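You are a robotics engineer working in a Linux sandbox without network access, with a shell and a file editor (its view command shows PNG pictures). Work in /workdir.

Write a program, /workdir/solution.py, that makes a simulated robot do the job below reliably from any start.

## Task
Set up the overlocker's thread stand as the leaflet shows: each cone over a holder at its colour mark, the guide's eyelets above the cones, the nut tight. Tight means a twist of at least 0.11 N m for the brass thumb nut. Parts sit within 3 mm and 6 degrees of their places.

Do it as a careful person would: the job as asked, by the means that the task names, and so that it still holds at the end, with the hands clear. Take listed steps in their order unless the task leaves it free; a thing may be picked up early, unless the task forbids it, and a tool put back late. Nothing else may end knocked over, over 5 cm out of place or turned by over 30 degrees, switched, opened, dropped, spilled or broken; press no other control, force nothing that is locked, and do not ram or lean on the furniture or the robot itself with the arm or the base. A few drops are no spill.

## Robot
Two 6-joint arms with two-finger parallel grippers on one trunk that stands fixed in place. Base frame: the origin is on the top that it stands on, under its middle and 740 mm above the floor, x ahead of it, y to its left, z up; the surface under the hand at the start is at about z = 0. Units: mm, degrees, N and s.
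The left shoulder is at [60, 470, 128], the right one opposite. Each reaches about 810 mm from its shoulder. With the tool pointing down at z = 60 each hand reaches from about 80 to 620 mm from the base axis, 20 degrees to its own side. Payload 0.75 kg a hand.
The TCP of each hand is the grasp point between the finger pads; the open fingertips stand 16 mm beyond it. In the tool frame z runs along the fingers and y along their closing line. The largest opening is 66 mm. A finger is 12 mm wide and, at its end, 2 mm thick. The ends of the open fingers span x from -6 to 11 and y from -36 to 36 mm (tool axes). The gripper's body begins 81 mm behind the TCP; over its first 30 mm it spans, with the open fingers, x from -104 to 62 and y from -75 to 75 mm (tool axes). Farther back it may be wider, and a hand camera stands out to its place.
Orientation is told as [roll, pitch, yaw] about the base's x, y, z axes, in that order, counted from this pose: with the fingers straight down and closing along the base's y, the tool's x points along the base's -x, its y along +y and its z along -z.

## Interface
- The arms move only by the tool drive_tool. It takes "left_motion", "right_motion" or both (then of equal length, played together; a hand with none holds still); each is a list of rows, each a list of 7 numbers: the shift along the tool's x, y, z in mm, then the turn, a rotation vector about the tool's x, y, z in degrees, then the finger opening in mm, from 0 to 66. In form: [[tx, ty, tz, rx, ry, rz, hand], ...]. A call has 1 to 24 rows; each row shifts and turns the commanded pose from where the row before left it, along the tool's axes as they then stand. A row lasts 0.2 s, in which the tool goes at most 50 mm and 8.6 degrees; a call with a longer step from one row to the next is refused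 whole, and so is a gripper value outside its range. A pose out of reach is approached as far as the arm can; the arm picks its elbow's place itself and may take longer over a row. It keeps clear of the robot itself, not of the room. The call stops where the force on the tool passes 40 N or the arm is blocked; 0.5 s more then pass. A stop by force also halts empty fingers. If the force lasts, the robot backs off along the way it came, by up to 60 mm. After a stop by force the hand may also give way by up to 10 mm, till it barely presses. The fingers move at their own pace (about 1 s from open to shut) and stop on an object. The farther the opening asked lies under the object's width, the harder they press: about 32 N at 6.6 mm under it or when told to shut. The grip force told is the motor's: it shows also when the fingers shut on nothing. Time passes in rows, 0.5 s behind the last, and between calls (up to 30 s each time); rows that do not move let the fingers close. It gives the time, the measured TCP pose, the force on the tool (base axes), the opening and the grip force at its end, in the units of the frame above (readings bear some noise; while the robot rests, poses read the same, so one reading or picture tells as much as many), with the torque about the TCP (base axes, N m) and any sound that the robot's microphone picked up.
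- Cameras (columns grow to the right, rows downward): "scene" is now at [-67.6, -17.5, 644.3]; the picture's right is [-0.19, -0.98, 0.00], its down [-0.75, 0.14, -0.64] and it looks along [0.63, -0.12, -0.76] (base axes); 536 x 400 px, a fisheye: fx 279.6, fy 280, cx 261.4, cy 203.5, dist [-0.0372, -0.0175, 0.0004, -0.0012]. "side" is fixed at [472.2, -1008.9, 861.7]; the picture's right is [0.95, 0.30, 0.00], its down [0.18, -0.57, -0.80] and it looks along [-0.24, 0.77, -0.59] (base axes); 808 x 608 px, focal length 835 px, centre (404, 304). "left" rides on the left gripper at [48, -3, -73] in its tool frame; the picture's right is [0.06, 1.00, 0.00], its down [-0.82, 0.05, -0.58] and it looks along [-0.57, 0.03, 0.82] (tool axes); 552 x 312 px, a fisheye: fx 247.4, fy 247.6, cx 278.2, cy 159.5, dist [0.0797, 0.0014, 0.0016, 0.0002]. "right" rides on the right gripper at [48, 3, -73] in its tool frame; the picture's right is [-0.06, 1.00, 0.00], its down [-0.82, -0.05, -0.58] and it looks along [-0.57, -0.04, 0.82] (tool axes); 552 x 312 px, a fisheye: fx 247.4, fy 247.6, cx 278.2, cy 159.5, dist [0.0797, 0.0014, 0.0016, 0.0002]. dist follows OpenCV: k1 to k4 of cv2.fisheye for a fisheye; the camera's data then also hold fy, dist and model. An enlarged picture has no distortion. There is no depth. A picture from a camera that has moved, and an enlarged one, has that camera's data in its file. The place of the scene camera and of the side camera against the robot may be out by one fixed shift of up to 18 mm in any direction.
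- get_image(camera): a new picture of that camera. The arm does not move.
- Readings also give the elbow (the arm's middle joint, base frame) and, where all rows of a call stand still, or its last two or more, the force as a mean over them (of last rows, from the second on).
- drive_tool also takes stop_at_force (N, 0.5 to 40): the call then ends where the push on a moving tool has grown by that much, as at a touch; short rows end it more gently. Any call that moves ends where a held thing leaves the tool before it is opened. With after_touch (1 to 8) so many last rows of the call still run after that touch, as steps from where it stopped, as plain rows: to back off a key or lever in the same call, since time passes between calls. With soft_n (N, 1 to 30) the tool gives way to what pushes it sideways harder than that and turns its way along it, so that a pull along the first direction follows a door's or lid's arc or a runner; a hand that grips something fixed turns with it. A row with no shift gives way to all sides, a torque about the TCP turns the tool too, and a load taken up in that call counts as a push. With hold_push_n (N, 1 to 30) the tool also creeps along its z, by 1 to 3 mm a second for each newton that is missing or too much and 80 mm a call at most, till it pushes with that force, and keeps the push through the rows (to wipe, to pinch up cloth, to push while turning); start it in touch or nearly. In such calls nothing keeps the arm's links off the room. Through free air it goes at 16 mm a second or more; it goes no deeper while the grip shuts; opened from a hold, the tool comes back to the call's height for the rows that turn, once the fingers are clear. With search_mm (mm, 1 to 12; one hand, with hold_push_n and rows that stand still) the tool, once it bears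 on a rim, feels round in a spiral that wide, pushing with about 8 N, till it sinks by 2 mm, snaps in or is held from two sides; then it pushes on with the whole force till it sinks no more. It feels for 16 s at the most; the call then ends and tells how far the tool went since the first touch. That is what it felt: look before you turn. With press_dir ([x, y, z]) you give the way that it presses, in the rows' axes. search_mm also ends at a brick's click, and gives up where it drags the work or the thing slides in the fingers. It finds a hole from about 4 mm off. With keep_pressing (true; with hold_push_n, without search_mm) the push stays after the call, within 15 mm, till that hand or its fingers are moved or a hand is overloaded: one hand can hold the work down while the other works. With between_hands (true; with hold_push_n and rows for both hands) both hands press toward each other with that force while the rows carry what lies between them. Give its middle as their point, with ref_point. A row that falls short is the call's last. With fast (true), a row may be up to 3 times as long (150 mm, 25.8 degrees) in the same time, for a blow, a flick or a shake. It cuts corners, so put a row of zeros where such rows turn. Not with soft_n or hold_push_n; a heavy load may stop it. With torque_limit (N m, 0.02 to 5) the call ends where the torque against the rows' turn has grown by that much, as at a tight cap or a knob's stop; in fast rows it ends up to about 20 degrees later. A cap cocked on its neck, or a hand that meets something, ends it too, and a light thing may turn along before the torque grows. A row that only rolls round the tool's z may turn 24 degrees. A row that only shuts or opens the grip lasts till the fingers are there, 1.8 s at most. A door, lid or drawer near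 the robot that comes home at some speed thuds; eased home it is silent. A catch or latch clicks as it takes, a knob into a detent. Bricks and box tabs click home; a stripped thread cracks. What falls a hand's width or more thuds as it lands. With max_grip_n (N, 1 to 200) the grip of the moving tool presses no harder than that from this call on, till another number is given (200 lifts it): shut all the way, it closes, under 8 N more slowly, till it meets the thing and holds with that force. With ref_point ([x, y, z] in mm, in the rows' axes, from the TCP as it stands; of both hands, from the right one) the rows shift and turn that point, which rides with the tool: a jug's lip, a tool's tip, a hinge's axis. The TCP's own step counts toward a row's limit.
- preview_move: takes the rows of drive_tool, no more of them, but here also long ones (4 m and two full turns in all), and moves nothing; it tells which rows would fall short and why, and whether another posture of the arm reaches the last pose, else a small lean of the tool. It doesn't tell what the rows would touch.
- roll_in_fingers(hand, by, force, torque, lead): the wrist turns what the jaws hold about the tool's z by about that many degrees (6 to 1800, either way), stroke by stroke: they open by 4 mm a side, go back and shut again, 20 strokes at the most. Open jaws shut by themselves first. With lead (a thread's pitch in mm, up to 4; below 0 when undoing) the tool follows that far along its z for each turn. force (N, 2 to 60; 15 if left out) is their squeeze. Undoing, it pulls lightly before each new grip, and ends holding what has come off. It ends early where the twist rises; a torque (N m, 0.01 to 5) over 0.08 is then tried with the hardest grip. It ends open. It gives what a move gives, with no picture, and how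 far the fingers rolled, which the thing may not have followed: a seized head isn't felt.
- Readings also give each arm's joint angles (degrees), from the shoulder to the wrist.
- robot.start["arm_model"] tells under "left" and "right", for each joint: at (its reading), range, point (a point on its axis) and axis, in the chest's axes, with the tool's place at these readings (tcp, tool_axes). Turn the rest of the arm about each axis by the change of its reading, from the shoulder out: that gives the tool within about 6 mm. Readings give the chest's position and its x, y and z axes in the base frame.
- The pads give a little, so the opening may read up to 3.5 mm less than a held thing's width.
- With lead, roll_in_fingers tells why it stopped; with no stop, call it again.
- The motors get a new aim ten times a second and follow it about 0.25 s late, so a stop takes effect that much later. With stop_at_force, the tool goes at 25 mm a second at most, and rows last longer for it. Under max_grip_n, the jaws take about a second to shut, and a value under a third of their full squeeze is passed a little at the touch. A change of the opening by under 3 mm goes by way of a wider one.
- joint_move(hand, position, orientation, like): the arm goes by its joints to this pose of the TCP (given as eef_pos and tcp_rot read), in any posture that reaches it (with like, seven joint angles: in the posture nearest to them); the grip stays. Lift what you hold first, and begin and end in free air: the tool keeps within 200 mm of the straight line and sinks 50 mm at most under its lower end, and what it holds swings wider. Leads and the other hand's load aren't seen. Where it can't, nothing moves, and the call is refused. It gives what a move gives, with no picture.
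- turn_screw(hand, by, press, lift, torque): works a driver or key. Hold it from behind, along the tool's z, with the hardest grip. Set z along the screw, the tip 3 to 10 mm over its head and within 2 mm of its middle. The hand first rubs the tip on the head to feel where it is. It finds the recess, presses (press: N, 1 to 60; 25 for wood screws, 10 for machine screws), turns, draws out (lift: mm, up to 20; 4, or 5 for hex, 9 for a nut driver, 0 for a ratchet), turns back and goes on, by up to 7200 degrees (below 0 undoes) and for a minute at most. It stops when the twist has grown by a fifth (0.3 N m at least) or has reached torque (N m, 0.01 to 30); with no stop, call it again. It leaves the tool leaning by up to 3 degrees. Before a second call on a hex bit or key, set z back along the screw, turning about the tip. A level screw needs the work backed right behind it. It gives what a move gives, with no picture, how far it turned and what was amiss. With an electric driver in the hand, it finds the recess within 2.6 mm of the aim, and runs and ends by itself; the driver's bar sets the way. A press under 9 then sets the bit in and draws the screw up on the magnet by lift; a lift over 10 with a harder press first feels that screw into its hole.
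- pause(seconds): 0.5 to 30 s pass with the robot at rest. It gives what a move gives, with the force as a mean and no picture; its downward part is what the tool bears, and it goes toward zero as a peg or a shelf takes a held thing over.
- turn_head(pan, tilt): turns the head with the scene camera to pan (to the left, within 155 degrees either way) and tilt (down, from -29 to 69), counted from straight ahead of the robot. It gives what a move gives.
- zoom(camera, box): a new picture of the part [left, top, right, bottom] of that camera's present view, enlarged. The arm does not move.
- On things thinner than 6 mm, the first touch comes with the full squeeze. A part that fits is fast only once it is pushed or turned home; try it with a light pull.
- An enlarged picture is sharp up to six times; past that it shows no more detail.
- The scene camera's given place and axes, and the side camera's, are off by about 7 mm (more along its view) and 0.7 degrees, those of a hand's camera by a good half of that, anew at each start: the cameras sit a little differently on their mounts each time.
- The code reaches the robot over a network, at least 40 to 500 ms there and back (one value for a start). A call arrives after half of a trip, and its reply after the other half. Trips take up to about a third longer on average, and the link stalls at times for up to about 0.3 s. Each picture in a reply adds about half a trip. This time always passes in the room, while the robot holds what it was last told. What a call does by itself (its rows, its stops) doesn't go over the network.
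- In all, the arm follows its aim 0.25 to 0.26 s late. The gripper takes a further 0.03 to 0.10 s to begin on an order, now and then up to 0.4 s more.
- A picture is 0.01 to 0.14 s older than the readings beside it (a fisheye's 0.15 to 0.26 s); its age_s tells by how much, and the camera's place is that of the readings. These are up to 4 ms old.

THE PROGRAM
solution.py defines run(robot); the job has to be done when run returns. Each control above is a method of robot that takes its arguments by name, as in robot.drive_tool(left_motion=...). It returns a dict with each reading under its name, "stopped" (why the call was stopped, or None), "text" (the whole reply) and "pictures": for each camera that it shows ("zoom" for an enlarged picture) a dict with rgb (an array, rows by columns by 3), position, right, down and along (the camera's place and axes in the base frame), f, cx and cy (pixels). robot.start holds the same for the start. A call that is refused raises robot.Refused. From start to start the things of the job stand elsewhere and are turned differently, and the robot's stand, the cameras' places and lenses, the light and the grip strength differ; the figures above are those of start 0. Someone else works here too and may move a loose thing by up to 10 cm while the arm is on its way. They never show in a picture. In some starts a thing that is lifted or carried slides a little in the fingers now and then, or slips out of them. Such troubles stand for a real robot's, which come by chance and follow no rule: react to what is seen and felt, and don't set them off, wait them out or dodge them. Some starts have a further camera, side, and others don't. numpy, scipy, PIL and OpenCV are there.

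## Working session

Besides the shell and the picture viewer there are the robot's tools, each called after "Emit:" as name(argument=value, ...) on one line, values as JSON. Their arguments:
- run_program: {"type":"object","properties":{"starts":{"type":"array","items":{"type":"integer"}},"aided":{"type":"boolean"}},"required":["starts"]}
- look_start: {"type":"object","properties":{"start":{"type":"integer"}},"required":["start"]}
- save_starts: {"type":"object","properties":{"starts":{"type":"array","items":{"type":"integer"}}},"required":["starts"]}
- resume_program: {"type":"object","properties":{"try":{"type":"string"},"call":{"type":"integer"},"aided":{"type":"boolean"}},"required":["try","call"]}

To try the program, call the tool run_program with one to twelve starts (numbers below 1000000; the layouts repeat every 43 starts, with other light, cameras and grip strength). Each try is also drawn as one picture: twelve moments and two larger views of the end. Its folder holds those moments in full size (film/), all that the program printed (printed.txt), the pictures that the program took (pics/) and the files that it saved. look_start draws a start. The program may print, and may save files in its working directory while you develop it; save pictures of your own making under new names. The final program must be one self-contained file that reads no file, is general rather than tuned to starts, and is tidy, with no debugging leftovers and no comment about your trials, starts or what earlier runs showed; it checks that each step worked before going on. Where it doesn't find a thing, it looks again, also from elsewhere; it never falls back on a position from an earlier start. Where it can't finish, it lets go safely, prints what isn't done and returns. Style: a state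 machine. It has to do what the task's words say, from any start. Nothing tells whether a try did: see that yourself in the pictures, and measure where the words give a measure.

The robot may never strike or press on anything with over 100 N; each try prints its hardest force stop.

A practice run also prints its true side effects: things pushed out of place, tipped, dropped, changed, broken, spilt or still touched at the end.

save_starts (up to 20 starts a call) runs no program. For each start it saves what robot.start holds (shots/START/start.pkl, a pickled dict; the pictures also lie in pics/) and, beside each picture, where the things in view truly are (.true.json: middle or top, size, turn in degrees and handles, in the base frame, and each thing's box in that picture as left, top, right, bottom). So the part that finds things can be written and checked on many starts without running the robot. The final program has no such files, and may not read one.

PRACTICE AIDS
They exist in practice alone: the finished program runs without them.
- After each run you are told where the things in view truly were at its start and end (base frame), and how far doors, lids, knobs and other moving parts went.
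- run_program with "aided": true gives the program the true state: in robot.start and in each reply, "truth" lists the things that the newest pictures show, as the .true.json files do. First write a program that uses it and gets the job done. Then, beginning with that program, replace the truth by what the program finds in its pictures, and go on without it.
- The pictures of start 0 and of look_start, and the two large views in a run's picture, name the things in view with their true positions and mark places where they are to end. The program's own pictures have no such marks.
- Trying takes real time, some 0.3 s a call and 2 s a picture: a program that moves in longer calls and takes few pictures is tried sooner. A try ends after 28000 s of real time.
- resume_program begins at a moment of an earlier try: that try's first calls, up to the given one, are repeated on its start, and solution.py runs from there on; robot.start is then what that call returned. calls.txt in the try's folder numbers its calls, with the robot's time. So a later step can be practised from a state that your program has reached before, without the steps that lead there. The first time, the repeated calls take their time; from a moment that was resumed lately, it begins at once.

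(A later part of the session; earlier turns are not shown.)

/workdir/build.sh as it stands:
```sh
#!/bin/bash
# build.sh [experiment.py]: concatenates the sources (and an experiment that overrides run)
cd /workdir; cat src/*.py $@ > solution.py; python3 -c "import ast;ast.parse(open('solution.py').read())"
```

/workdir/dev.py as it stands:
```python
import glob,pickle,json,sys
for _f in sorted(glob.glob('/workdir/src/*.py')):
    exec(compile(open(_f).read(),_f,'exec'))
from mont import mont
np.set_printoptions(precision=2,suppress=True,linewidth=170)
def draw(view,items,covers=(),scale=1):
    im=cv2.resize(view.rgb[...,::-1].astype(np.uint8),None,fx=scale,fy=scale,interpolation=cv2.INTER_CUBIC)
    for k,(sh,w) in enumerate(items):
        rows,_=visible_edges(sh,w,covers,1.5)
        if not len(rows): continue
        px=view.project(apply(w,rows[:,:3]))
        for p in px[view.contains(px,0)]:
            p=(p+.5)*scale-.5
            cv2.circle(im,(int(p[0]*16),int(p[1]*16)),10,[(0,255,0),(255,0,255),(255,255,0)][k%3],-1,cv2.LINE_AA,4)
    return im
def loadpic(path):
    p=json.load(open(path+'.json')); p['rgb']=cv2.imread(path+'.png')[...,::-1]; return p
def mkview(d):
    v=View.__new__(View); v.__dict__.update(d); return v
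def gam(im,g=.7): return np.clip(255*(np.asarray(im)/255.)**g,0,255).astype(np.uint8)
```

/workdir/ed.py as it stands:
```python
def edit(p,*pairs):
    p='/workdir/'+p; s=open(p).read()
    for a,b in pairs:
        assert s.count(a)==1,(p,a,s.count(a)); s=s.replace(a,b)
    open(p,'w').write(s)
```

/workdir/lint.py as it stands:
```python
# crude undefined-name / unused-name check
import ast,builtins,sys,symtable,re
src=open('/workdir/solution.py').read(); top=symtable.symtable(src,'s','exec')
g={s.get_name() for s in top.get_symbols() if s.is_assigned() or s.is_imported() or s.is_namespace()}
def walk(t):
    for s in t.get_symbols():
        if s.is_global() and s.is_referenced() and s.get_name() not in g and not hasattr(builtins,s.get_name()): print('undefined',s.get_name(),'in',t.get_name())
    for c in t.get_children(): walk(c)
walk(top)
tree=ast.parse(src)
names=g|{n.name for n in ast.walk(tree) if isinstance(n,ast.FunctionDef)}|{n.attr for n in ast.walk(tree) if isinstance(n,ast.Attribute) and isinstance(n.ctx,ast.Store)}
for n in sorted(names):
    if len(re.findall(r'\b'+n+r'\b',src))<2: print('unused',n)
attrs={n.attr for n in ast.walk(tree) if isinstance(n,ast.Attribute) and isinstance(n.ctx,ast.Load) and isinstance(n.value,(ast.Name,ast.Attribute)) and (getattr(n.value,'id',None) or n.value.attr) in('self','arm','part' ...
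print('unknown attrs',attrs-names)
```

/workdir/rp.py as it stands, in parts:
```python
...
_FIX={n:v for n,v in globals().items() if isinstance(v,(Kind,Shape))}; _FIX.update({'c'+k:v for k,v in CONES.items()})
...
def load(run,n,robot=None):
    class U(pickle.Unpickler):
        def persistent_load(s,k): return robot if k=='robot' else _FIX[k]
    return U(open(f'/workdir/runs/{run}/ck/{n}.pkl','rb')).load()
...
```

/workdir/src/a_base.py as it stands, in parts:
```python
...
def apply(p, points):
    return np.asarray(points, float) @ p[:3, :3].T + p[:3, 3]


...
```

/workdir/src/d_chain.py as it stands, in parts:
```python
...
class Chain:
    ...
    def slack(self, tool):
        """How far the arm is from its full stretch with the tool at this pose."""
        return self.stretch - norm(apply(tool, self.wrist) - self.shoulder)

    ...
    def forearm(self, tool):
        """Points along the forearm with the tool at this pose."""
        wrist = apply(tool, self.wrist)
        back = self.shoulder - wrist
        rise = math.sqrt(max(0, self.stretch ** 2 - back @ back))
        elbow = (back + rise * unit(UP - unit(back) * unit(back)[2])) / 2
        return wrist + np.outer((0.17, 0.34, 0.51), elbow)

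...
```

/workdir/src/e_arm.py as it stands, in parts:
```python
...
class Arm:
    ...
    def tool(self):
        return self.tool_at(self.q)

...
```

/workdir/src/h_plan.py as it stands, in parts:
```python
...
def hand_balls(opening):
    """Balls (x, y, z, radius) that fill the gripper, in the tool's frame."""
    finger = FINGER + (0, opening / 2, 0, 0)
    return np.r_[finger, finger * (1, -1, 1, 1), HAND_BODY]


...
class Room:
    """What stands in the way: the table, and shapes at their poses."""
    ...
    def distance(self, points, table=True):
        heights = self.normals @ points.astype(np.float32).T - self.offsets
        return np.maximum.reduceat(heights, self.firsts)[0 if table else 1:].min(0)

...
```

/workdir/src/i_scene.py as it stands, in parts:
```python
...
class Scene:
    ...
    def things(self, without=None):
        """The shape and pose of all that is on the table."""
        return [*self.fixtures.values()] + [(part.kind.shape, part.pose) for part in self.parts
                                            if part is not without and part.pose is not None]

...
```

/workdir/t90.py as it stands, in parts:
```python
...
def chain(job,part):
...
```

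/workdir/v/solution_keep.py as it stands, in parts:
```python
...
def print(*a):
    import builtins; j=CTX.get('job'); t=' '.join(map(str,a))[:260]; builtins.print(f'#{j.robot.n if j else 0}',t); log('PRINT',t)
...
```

View /workdir/runs/058_start270/film.png

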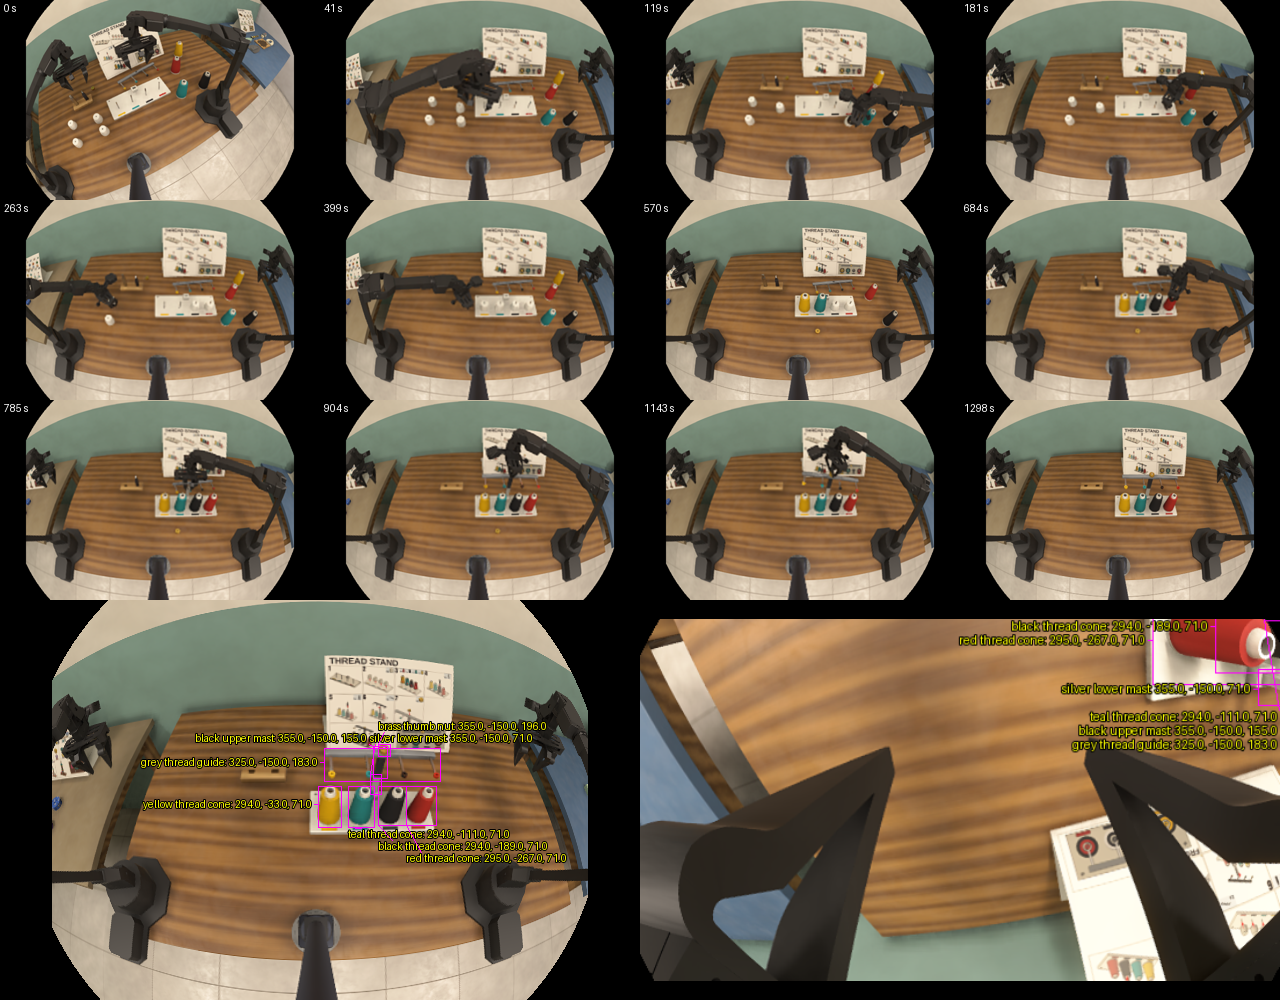

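```bash
cd /workdir && cat > t99.py <<'EOF'
from rp import *
job,_=load('058_start270',258)
a=job.arms[0]; print(a.tool.round(2),a.q,a.slack(a.tool)); print({k:v for k,v in a.reply.items() if 'left' in k})
sc=job.scene
balls=hand_balls(a.opening)
P=np.r_[apply(a.tool,balls[:,:3]),a.chain.forearm(a.tool)]; R=np.r_[balls[:,3],36,36,36]
for sh,at in sc.bounds+sc.things(job.part):
    d=Room([(sh,at)]).distance(P,table=False)-R
    print([n for n,v in _FIX.items() if v is sh][:1],at[:3,3].round(),d.min().round(1),P[d.argmin()].round())
print('table',(P[:,2]-R).min())
EOF
python3 t99.py; grep -h "passed its limit" runs/0[345]*/log.txt | grep -v PRINT | wc -l; grep -H "passed its limit" runs/0[345]*/printed.txt | cut -c1-120
```

```text
[[ -0.58   0.8    0.12 315.18]
 [  0.79   0.6   -0.16 -80.46]
 [ -0.2    0.    -0.98 129.63]
 [  0.     0.     0.     1.  ]] [65.87 47.94 34.04 -1.99 86.32 11.51] 12.653319862303078
{'left_eef_pos': [311.7, -74.9, 131.2], 'left_tcp_rot': [-0.4, -11.9, -54.2], 'left_ft_force': [-5.1, 12.5, -4.6], 'left_torque': [-0.43, -0.04, 0.0], 'left_opening': 22.1, 'left_finger_force': 33.0, 'left_joint angles': [65.9, 47.8, 0.0, 34.3, -2.0, 86.2, 11.5], 'left_elbow': [167.0, 230.9, 285.1], "left joints allow a turn about the tool's z of": [180.0, -160.0], 'stopped in row 16 (left hand)': 'the force on the tool passed its limit at 40 N (the readings are from after the stop); the commanded pose is now the measured one'}
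12
runs/031_start19/printed.txt:#419 insert: stopped in row 4 (right hand): the force on the tool passed its limit at 40 N 
runs/031_start19/printed.txt:#990 fetch: stopped in row 1 (left hand): the force on the tool passed its limit at 40 N (t
runs/040_start86/printed.txt:#435 set_down: stopped in row 7 (right hand): the force on the tool passed its limit at 40 
runs/040_start86/printed.txt:#439 carry: stopped in row 10 (right hand): the force on the tool passed its limit at 40 N 
runs/040_start86/printed.txt:#450 set_down: stopped in row 7 (right hand): the force on the tool passed its limit at 40 
runs/047_start139/printed.txt:#224 carry: stopped in row 24 (right hand): the force on the tool passed its limit at 40 N
runs/056_start191/printed.txt:#623 carry: stopped in row 4 (left hand): the force on the tool passed its limit at 46 N (
runs/056_start191/printed.txt:#627 carry: stopped in row 3 (left hand): the force on the tool passed its limit at 59 N (
runs/057_start218/printed.txt:#524 fetch: stopped in row 19 (left hand): the force on the tool passed its limit at 40 N 
runs/058_start270/printed.txt:#258 carry: stopped in row 16 (left hand): the force on the tool passed its limit at 40 N Traceback (most recent call last):
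  File "/workdir/t99.py", line 9, in <module>
    print([n for n,v in _FIX.items() if v is sh][:1],at[:3,3].round(),d.min().round(1),P[d.argmin()].round())
                        ^^^^
NameError: name '_FIX' is not defined
```

```bash
cd /workdir && sed -i 's/from rp import \*/from rp import *\nfrom rp import _FIX/' t99.py && python3 t99.py | tail -22; grep -n "#224" -B8 -A3 runs/047_start139/log.txt | cut -c1-200
```

```text
[[ -0.58   0.8    0.12 315.18]
 [  0.79   0.6   -0.16 -80.46]
 [ -0.2    0.    -0.98 129.63]
 [  0.     0.     0.     1.  ]] [65.87 47.94 34.04 -1.99 86.32 11.51] 12.653319862303078
{'left_eef_pos': [311.7, -74.9, 131.2], 'left_tcp_rot': [-0.4, -11.9, -54.2], 'left_ft_force': [-5.1, 12.5, -4.6], 'left_torque': [-0.43, -0.04, 0.0], 'left_opening': 22.1, 'left_finger_force': 33.0, 'left_joint angles': [65.9, 47.8, 0.0, 34.3, -2.0, 86.2, 11.5], 'left_elbow': [167.0, 230.9, 285.1], "left joints allow a turn about the tool's z of": [180.0, -160.0], 'stopped in row 16 (left hand)': 'the force on the tool passed its limit at 40 N (the readings are from after the stop); the commanded pose is now the measured one'}
[] [0. 0. 0.] 166.8 [230.  89. 293.]
[] [ 356. -157.    0.] 374.7 [ 364. -127.  245.]
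['sPLATE'] [ 356. -157.    0.] 38.3 [307. -92. 117.]
['sLEAFLET'] [ 541. -254.    0.] 231.0 [328. -76. 117.]
['EMPTY_RACK'] [442. 144.   0.] 169.0 [323. -69. 116.]
['sHOLDER'] [ 296. -117.   16.] 56.5 [302. -85. 115.]
['sHOLDER'] [296. -40.  16.] 56.5 [302. -85. 115.]
['sHOLDER'] [ 296. -274.   16.] 157.6 [ 255. -120.  221.]
['sHOLDER'] [ 296. -196.   16.] 89.3 [296. -95. 157.]
['scyellow'] [ 500. -548.    0.] 406.7 [ 345. -141.  245.]
['scteal'] [ 218. -368.    0.] 228.1 [ 255. -120.  221.]
['scblack'] [ 203. -517.    0.] 371.7 [ 345. -141.  245.]
['scred'] [ 379. -439.    0.] 273.5 [ 345. -141.  245.]
['sLOWER'] [443. 179.   4.] 154.6 [250.  43. 304.]
['sUPPER'] [442. 109.   4.] 119.1 [343. -21. 215.]
['sGUIDE'] [ 480. -223.    0.] 103.5 [302. -85. 115.]
table 112.49798035718567
153-   find#216 scyellow 0.98 n280 [-0.62 -0.51 -0.55 -0.03  0.02  1.1 ]
154-   move#217 r 2 [ 229. -299.  102.] err [-0.   1.8  1. ] slack 371 g 65.9
155-   creep True calls 3 [0.94 2.68 9.13] -> [ 0.36 -0.02  2.42]
156-   lower 2.4 [ 228.7 -300.5   93.9] F [-2.  -2.6  3.1] g 65.9
157-   move#223 r 1 [ 229. -301.  125.] err [ 0.8  0.  -0.3] slack 350 g 42.6
158-#223 t311 r336 carry
159-   !! 224 drive_tool stopped in row 24 (right hand): the force on the tool passed its limit at 40 N (the readings are from after the stop); the commanded pose is now the measured one []
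160-PRINT carry: stopped in row 24 (right hand): the force on the tool passed its limit at 40 N (the readings are from after the stop); the commanded pose is now the measured one
161:#224 t318 r345 recover
162-#227 t320 r348 set_aside
163-#227 t320 r348 carry
164-   move#228 r 3 [ 195. -226.  138.] err [ 0.6  1.1 -1. ] slack 314 g 42.6
```

```bash
cd /workdir && sed -n 200,355p src/b_vision.py; sed -n 1,196p src/c_parts.py; cat src/g_hand.py
```

```text
class Posed(Shape):
    """A shape at a pose in another frame."""

    def __init__(self, shape, at):
        super().__init__()
        self.shape, self.at = shape, at
        for normals, offsets in shape.solids:
            normals = normals @ at[:3, :3].T
            self.solid(normals, offsets + normals @ at[:3, 3])

    def edges(self, eye):
        rows, turn = self.shape.edges(apply(inv(self.at), eye)), self.at[:3, :3].T
        return np.c_[apply(self.at, rows[:, :3]), rows[:, 3:6] @ turn, rows[:, 6:9] @ turn, rows[:, 9:]]


class Silhouette(Shape):
    """A shape that hides all that is in line with it, even what lies before it."""

    def hides(self, eye, points, margin):
        return super().hides(eye, eye + 4 * (points - eye), margin + 1.5)


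class Fit:
    """A fitted pose, with the share of the expected edges that the pictures show there."""

    def __init__(self, where, support=0.0, count=0, information=None):
        self.pose, self.support, self.count, self.information = where, support, count, information


def visible_edges(shape, where, covers, margin):
    """The edges of a shape at a pose in the camera's frame, less those hidden by the covers."""
    eye = inv(where)[:3, 3]
    rows = shape.edges(eye)
    index = np.flatnonzero(rows[:, 10] > 0)
    rows = rows[index]
    lifted = rows[:, :3] + 0.4 * unit(rows[:, 6:9]) + 1.5 * unit(eye - rows[:, :3])
    shown = ~shape.hides(eye, lifted, -0.1)
    points = apply(where, rows[:, :3])
    for cover, at in covers:
        back = inv(at)
        shown &= ~cover.hides(back[:3, 3], apply(back, points), margin)
    shown &= points[:, 2] > 15
    return rows[shown], index[shown]


def image_edges(view, rows, where):
    """Pixel, outward normal and tangent in a view of each edge sample."""
    pixel = view.project(apply(where, rows[:, :3]))
    tangent = unit(view.project(apply(where, rows[:, :3] + 0.1 * rows[:, 3:6])) - pixel)
    normal = np.c_[-tangent[:, 1], tangent[:, 0]]
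    out = view.project(apply(where, rows[:, :3] + 0.1 * unit(rows[:, 6:9]))) - pixel
    return pixel, normal * np.where(np.sum(normal * out, 1) < 0, -1, 1)[:, None], tangent


def edge_strength(step, tone):
    """How well a colour step from inside to outside agrees with the tone of an edge."""
    agrees = (tone == EITHER) | (step[..., 2] * tone < 0)
    return np.linalg.norm(step, axis=-1) * agrees


def match_edges(view, rows, where, reach):
    """For each sample the pixel of the nearest fitting edge within reach, and its strength."""
    pixel, normal, tangent = image_edges(view, rows, where)
    offsets = np.arange(-reach - 1.5, reach + 1.6, 0.5)
    grid = pixel[:, None] + offsets[:, None] * normal[:, None]
    profile = sum(view.sample(view.tones, grid + k * tangent[:, None]) for k in (-1.2, 0, 1.2)) / 3
    height = edge_strength((profile[:, 4:] - profile[:, :-4]) / 2, rows[:, 9:10])
    strength = height[:, 1:-1] / profile[:, 3:-3].mean(2)
    offsets = offsets[2:-2]
    left, mid, right = height[:, :-2], height[:, 1:-1], height[:, 2:]
    merit = np.sqrt(strength) * ((mid >= left) & (mid > right)) / (1 + (offsets[1:-1] / reach) ** 2)
    best, each = merit.argmax(1), np.arange(len(rows))
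    left, mid, right = left[each, best], mid[each, best], right[each, best]
    fine = 0.25 * (left - right) / np.minimum(left - 2 * mid + right, -1e-9)
    found = pixel + (offsets[best + 1] + np.clip(fine, -0.5, 0.5))[:, None] * normal
    return found, strength[each, best] * (merit[each, best] > 0), view.contains(pixel)


def fit(shape, views, guess, sigma, covers=(), reaches=(8, 4, 2.5, 2), start=None):
    """Refines a shape's pose in the camera's frame on views taken from one place.

    sigma is how far the shape may be off the guess, along and about its own axes."""
    prior = np.diag(1 / np.array(sigma, float) ** 2)
    where = guess if start is None else start
    for reach in reaches:
        rows, _ = visible_edges(shape, where, covers, 1.0 + reach / 4)
        parts, expected = [], 0.0
        for view in views if len(rows) else ():
            found, strength, inside = match_edges(view, rows, where, reach)
            good = inside & (strength > 0.012)
            parts.append(np.c_[rows[good, :6], view.rays(found[good]), strength[good],
                               rows[good, 10], np.full(good.sum(), view.f[0])])
            expected += rows[inside, 10].sum()
        if sum(map(len, parts)) < 8:
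            return Fit(where)
        point, tangent, ray, rest = np.split(np.concatenate(parts), [3, 6, 9], axis=1)
        strength, worth, focal = rest.T
        trust = np.minimum(strength / 0.06, 1) * worth
        for width in np.geomspace(reach, max(0.5, reach / 5), 5):
            plane = unit(np.cross(ray @ where[:3, :3], tangent))
            sight = point - inv(where)[:3, 3]
            scale = focal / np.linalg.norm(sight, axis=1)
            miss = np.sum(plane * sight, 1) * scale
            slope = np.c_[plane, np.radians(np.cross(point, plane))] * scale[:, None]
            weight = trust / (1 + (miss / width) ** 2) ** 2 / max(1.0, reach / 3) ** 2
            information = slope.T @ (slope * weight[:, None]) + prior
            pull = slope.T @ (weight * miss) + prior @ untwist(inv(guess) @ where)
            where = where @ twist(-np.linalg.solve(information, pull))
    close = np.abs(miss) < np.clip(focal / 500, 0.9, 1.5)
    support = np.sum((np.minimum(strength / 0.03, 1) * worth)[close]) / expected
    return Fit(where, float(support), int(close.sum()), information)


def search(shape, views, candidates, covers=(), blur=1.5, keep=3, apart=3.0):
    """The best few of many nearby poses in the camera's frame, by the edges under their outline."""
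    candidates = np.asarray(candidates)
    middle = candidates[len(candidates) // 2]
    rows, _ = visible_edges(shape, middle, covers, 2.0)
    if len(rows) < 8:
        return []
    rows = rows[::1 + len(rows) // 220]
    points = np.einsum("cij,nj->cni", candidates[:, :3, :3], rows[:, :3]) + candidates[:, None, :3, 3]
    score = np.zeros(len(candidates))
    for view in views:
        _, normal, _ = image_edges(view, rows, middle)
        soft = np.log(cv2.GaussianBlur(view.tones, (0, 0), blur))
        pixels, reach = view.project(points), 1.2 * blur * normal
        step = view.sample(soft, pixels + reach) - view.sample(soft, pixels - reach)
        strength = edge_strength(step, rows[:, 9])
        score += (strength / (strength + 0.25) * view.contains(pixels)) @ rows[:, 10]
    best = []
    for i in np.argsort(-score)[:400]:
        if all(np.abs(points[i] - points[j]).max() > apart for j in best):
            best.append(i)
            if len(best) == keep:
                break
    return list(candidates[best])


def around(where, pivot, offsets):
    """Poses near where: shifted and turned by offsets in the frame pivot."""
    return pivot @ twists(offsets) @ inv(pivot) @ where


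def grid(*spans):
    """All combinations of offsets, for (half range, step) pairs."""
    return np.array(list(itertools.product(
        *(np.arange(-round(half / step), round(half / step) + 1) * step for half, step in spans))))


def sliding(span, step, turn=0.0, turn_step=1.0):
    """The twists of a thing that is slid and turned on the table."""
    return grid((span, step), (span, step), (0, 1), (0, 1), (0, 1), (turn, turn_step))


# --------------------------------------------------------------------------------- the parts
# The stand's frame lies on the table under the socket, x away from the robot and y to its left.
# A part's frame lies under its middle and is turned like the stand's once the part is in place.

PLATE_TOP, SOCKET_TOP, PIN_TOP = 16.0, 38.0, 76.0
PLATE_MIDDLE, PLATE_SIZE = vec(-43.7, 0, PLATE_TOP / 2), vec(126.6, 329.3, PLATE_TOP)
PIN_X, MARK_X, PIN_YS = -60.0, -98.0, (117.0, 39.0, -39.0, -117.0)
RACK_TOP, RACK_FLOOR, RACK_HOLE_Y = 22.0, 4.0, 35.0
LOWER_SHOULDER, LOWER_TOP = 90.0, 110.0
UPPER_SHOULDER, UPPER_TENON, UPPER_TOP = 70.0, 83.0, 99.0
GUIDE_TOP, NUT_TOP, HOLDER_TOP, CONE_TOP = 14.0, 12.0, 40.0, 110.0
THREAD_LENGTH = 5.0     # the nut drops onto the stud till it is this far over the guide
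GUIDE_PLAY = 5.0        # degrees by which the loose guide turns either way on the upper mast


def plate_shape():
    shape = Shape(2.5)
    shape.box(PLATE_MIDDLE, PLATE_SIZE, 3, BRIGHT, foot=False)
    for y in PIN_YS:
        shape.rectangle((MARK_X, y, PLATE_TOP + 0.3), (9, 40), DARK)
        shape.lathe([(3, PLATE_TOP), (3, PIN_TOP - 2), (2.1, PIN_TOP)], (PIN_X, y), DARK, weight=0.5)
    for y in (150, -150):
        shape.circle(vec(7, y, PLATE_TOP + 0.3), 3.7, DARK)
    shape.box((0, 0, (SOCKET_TOP + PLATE_TOP) / 2), (26, 31.7, SOCKET_TOP - PLATE_TOP), 2,
              weight=0.3, foot=False)
    shape.rectangle((0, 0, SOCKET_TOP), (12.7, 18.7), DARK)
    return shape


def rack_shape():
    shape = Shape(2)
    shape.box((0, 0, RACK_TOP / 2), (50, 130, RACK_TOP), 2, crease=True)
    return shape


def leaflet_shape():
    """The leaflet's board on its easel; the frame lies at the middle of its lower edge."""
    shape, face = Shape(5), unit(vec(-265, 0, 148))
    corners = [(0, 210.5, 1), (0, -210.5, 1), (148, -210.5, 265), (148, 210.5, 265)]
    for a, b, out in zip(corners, np.roll(corners, -1, 0), (-UP, -Y_AXIS, UP, Y_AXIS)):
        shape.line(a, b, face, face + 1e-3 * out, 0, BRIGHT)
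    shape.hull(corners + [(190, 210.5, 0), (190, -210.5, 0)])
    return shape


def holder_shape():
    shape = Shape(1.5)
    shape.lathe([(23, 0), (23, 14), (18, HOLDER_TOP)], creases={2: BRIGHT})
    shape.circle(vec(0, 0, HOLDER_TOP), 3.5, DARK)
    return shape


def cone_shape():
    shape = Shape(2)
    shape.lathe([(29.2, 0), (28.3, 6.3)])
    shape.lathe([(29.25, 6.3), (21, 97.8)], creases={1: EITHER})
    shape.lathe([(13, 97.8), (11, CONE_TOP)], creases={1: BRIGHT})
    shape.circle(vec(0, 0, CONE_TOP), 7.9, DARK)
    return shape


def lower_shape():
    shape = Shape(1)
    shape.box((0, 0, LOWER_SHOULDER / 2), (12, 18, LOWER_SHOULDER), crease=True)
    shape.box((0, 0, (LOWER_SHOULDER + LOWER_TOP - 1) / 2), (6, 12, LOWER_TOP - 1 - LOWER_SHOULDER),
              crease=True, foot=False)
    shape.rectangle((0, 0, LOWER_TOP), (4, 10), EITHER)
    return shape


def upper_shape():
    shape = Shape(1)
    shape.box((0, 0, UPPER_SHOULDER / 2), (11.8, 17.8, UPPER_SHOULDER), 0.8, crease=True)
    shape.box((0, 0, (UPPER_SHOULDER + UPPER_TENON - 1) / 2), (6, 12, UPPER_TENON - 1 - UPPER_SHOULDER),
              crease=True, foot=False)
    shape.lathe([(2.5, UPPER_TENON), (2.5, UPPER_TOP - 1), (1.5, UPPER_TOP)])
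    return shape


def guide_shape():
    shape = Shape(2)
    shape.box((0, 0, GUIDE_TOP / 2), (16, 260, GUIDE_TOP), 2)
    shape.rectangle((0, 0, GUIDE_TOP), (6.7, 12.7), DARK)
    for y in PIN_YS:
        shape.lathe([(7, 3), (7, 9)], (PIN_X, y), creases={1: EITHER})
        shape.circle(vec(PIN_X, y, 9), 2.8, EITHER)
        shape.box((-30.5, y, 5.3), (44, 5, 4.7))
    return shape


def nut_shape():
    shape = Shape(1)
    shape.lathe([(11, 0), (11.4, 0.4), (11.4, NUT_TOP - 0.4), (11, NUT_TOP)],
                creases={0: EITHER, 3: EITHER})
    shape.circle(vec(0, 0, NUT_TOP), 2.75, DARK)
    shape.circle(vec(0, 0, 0), 2.75, DARK, -UP)
    return shape


def finger_outline(opening):
    """The edges of the fingertips that the hand's own camera sees, in the tool's frame."""
    shape, face = Shape(1.5), unit(vec(48, 0, -80))
    for side in (1, -1):
        for a, b, out in (((7.13, -0.08, 15.96), (-1.5, -0.08, 15.99), (0, -1, 0)),
                          ((-2.0, 0.08, 15.49), (-16.54, 4.12, -25), (-1, -1, 0)),
                          ((7.83, 3.71, 15.66), (13.24, 14.09, -10), (1, 0, 1))):
            a, b = (vec(x, side * (opening / 2 + y), z) for x, y, z in (a, b))
            shape.line(a, b, face, face + 1e-3 * vec(*out) * (1, side, 1), 0, DARK)
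    return shape


def finger_solids(opening):
    """What the fingers hide from the hand's own camera."""
    shape = Shape()
    tip = [(x, y, 16) for x in (-2, 8) for y in (0, 3.7)]
    tip += [(-16.5, 4.1, -25), (13.3, 14.1, -10), (13, 3, -10)]
    tip += [(x, y, -60) for x in (-28, 23) for y in (7, 34)]
    for side in (1, -1):
        for corners in (tip, itertools.product((-20, 19), (6, 50), (-24, -70))):
            shape.hull([(x, side * (opening / 2 + y), z) for x, y, z in corners])
    return shape


# Colours against the plate's white: brightness, red over green and green over blue, as logarithms,
# and how far each may stray.
TINTS = {"white": ((0.0, 0.0, 0.0), (0.25, 0.08, 0.09)),
         "table": ((-0.5, 0.26, 0.33), (0.35, 0.07, 0.11)),
         "beech": ((-0.3, 0.2, 0.34), (0.1, 0.04, 0.08)),
         "grey": ((-0.5, 0.0, -0.03), (0.25, 0.08, 0.12)),
         "brass": ((-0.35, 0.17, 0.75), (0.4, 0.07, 0.22)),
         "yellow": ((-0.25, 0.21, 1.3), (0.4, 0.12, 0.45)),
         "teal": ((-0.5, -0.75, -0.06), (0.4, 0.3, 0.15)),
         "black": ((-1.5, 0.03, -0.02), (0.45, 0.12, 0.14)),
         "red": ((-0.45, 0.95, 0.1), (0.4, 0.3, 0.16))}
THREADS = ("yellow", "teal", "black", "red")


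def likeness(colours, white, tint):
    """How much colours are like a tint, from 0 to 1."""
    ratio = np.log((colours + 12) / (white + 12))
    features = np.stack([ratio.max(-1), ratio[..., 0] - ratio[..., 1],
                         ratio[..., 1] - ratio[..., 2]], -1)
    middle, spread = TINTS[tint]
    return np.exp(-0.5 * np.sum(((features - middle) / spread) ** 2, -1))


class Kind:
    """A sort of thing: its shape, and points of it or beside it with the tint they show."""

    def __init__(self, name, shape, tints, size, period):
        self.name, self.shape, self.size = name, shape, size
        self.period = period        # the turn after which it looks the same; 0 for a round thing
        self.tints = {tint: np.array(points, float) for tint, points in tints.items()}


class PartKind(Kind):
    """A sort of part. It is gripped at the height pinch, where it has these widths along x and y.

    Its foot begins to go into the stand at the height mouth, and comes to rest at the height seat."""

    def __init__(self, name, shape, tints, size, period, pinch, widths, mouth, seat):
        super().__init__(name, shape, tints, size, period)
        self.pinch, self.widths, self.mouth, self.seat = pinch * UP, widths, mouth, seat
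        self.points = shape.edges(vec(-500, 0, 500))[:, :3]
        self.outline = self.points[np.unique((self.points / 9).round(), True, axis=0)[1]]
        self.height = self.points[:, 2].max()
        self.fallen, self.lying, self.spine, self.shifts, self.taper = [], None, None, [], 0.0

    def may_fall(self, lying, tilts, shifts, taper=0.0):
        """Tells its tilt when it lies on its side, the others at which it may come to rest, and
        where else it can be gripped, from the pinch; it narrows upward by taper."""
        long = np.abs(self.points[:, 1]).max()
        self.spine = vec(0, 0, self.height) if lying else vec(0, 2 * long, 0)
        self.lying, self.taper = lying, taper
        self.shifts = [shift * unit(self.spine) for shift in shifts]
        rolls = (0, 90) if self.period == 180 else (0,)
        tilts = [(tilt, roll) for tilt in (0, lying, *tilts) if tilt is not None for roll in rolls]
        self.fallen = [Fallen(self, rot(Y_AXIS * tilt) @ rot(UP * roll)) for tilt, roll in tilts]
        return self

    def width(self, turn):
        """The width between the fingers for a tool that heads so far off the part's x."""
        return self.widths[abs(wrap(turn, 180)) < 45]

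    def turns(self):
        """The headings off its x at which the fingers can close on it."""
        return [turn for turn in range(0, 360, 90 if self.period else 15) if self.width(turn)]

    def resting(self, rotation):
        """Its pose when it is turned so and touches the table, with its middle over the origin."""
        middle = rotation @ vec(0, 0, self.height / 2)
        return pose((*-middle[:2], -(self.points @ rotation[2]).min()), rotation)


class Fallen(Kind):
    """A way in which a dropped part may have come to rest; rest is the pose of the part's frame."""
# -------------------------------------------------------------------------- the hand cameras

class Sight:
    """An enlarged picture from a hand's camera while the arm rests."""

    def __init__(self, arm, points):
        """It shows the points, which are given in the table's frame."""
        self.arm = arm
        seen = apply(inv(arm.tool @ arm.mount), points)
        least = np.clip(20000 / norm(seen.mean(0)), 110, 300)
        ahead = seen[seen[:, 2] >= min(10, seen[:, 2].max())]
        self.view = zoom_on(arm.robot, arm.hand, arm.lens, ahead, least)
        before = arm.q
        arm.read(arm.robot.pause(seconds=0.5))
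        self.q, self.opening = (before + arm.q) / 2, arm.opening

    @property
    def tool(self):
        return self.arm.tool_at(self.q)

    @property
    def camera(self):
        return self.tool @ self.arm.mount

    def covers(self, things):
        back = inv(self.camera)
        fingers = finger_solids(self.opening), inv(self.arm.mount)
        return [fingers] + [(shape, back @ at) for shape, at in things]

    def find(self, shape, guess, sigma, near, things=()):
        """Fits a shape near a guess, setting out from the best of the poses near."""
        covers, back = self.covers(things), inv(self.camera)
        fits = [fit(shape, [self.view], back @ guess, sigma, covers, start=start)
                for start in search(shape, [self.view], back @ near, covers, blur=2)]
        best = max(fits, key=lambda f: f.support, default=Fit(back @ guess))
        best.pose = self.camera @ best.pose
        return best

    def fix_fingers(self):
        """Calibrates the camera's mount on the fingertips."""
        shape, guess = finger_outline(self.opening), inv(self.arm.told_mount)
        spans = [(2, 1)] * 3 if self.arm.finger_fits else [(11, 1), (11, 1), (10, 2)]
        near = inv(self.arm.mount) @ twists(grid(*spans))
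        fits = [fit(shape, [self.view], guess, (5, 5, 5, 0.4, 0.4, 0.4), start=start)
                for start in search(shape, [self.view], near, blur=2, keep=8, apart=2)]
        best = max(fits, key=lambda f: f.support, default=None)
        if best is None or best.support < 0.85:
            return False
        self.arm.finger_fits.append(best)
        self.arm.calibrate()
        return True

    def fix_stand(self, shape, stand, things):
        """Calibrates the arm on the stand, so that it is truest in its present posture."""
        guess, covers = inv(self.camera) @ stand, self.covers(things)
        span = (9, 3.5, 2)[min(len(self.arm.sightings), 2)]
        turns = np.pad(grid((span, 0.7), (span, 0.7), (span // 3 * 2, 3)), ((0, 0), (3, 0)))
        sigma = (30, 30, 30, 6, 6, 6) if len(self.arm.sightings) < 3 else (4, 4, 4, 1, 1, 1)
        starts = search(shape, [self.view], twists(turns) @ guess, covers, blur=2.5, keep=4, apart=4)
        fits = [fit(shape, [self.view], guess, sigma, covers, (10, 6, 4, 2.5, 2), start)
                for start in starts]
        best = max(fits, key=lambda f: f.support * math.sqrt(f.count), default=None)
        if best is None or best.support < 0.68 or best.count < 60:
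            return False
        self.arm.sightings.append((self.q, inv(best.pose), stand, best.information))
        self.arm.calibrate()
        return True
```

```bash
cd /workdir && ./build.sh && wc -l solution.py && awk 'length>105' solution.py | wc -l && grep -n -i -E "open\(|pickle|truth|debug|start [0-9]|trial|TODO|import " solution.py; grep -n "print(" solution.py; python3 lint.py
```

```text
2507 solution.py
0
7:import collections
8:import contextlib
9:import copy
10:import itertools
11:import math
13:import cv2
14:import numpy as np
15:from scipy.spatial import ConvexHull
16:from scipy.spatial.transform import Rotation
1975:            print(f"{state.__name__}: {trouble}")
2503:        print("Not done: " + "; ".join(undone) if undone else "The thread stand is set up.")
unknown attrs set()
```

```bash
cd /workdir && python3 - <<'EOF'
from ed import edit
edit('src/b_vision.py',('keep=3, apart=3.0):','keep=3, spacing=3.0):'),('.max() > apart for j in best','.max() > spacing for j in best'))
edit('src/g_hand.py',('keep=8, apart=2)','keep=8, spacing=2)'),('keep=4, apart=4)','keep=4, spacing=4)'))
EOF
grep -n "apart=" src/*.py; ./build.sh && awk 'length>105' solution.py; python3 lint.py; cp -r src src_final1; md5sum solution.py; tail -5 solution.py
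```

```text
unknown attrs set()
7570b9e61ecc2db8d8227c1a450d4772  solution.py
        print("Not done: " + "; ".join(undone) if undone else "The thread stand is set up.")


def run(robot):
    Job(robot).run()
```

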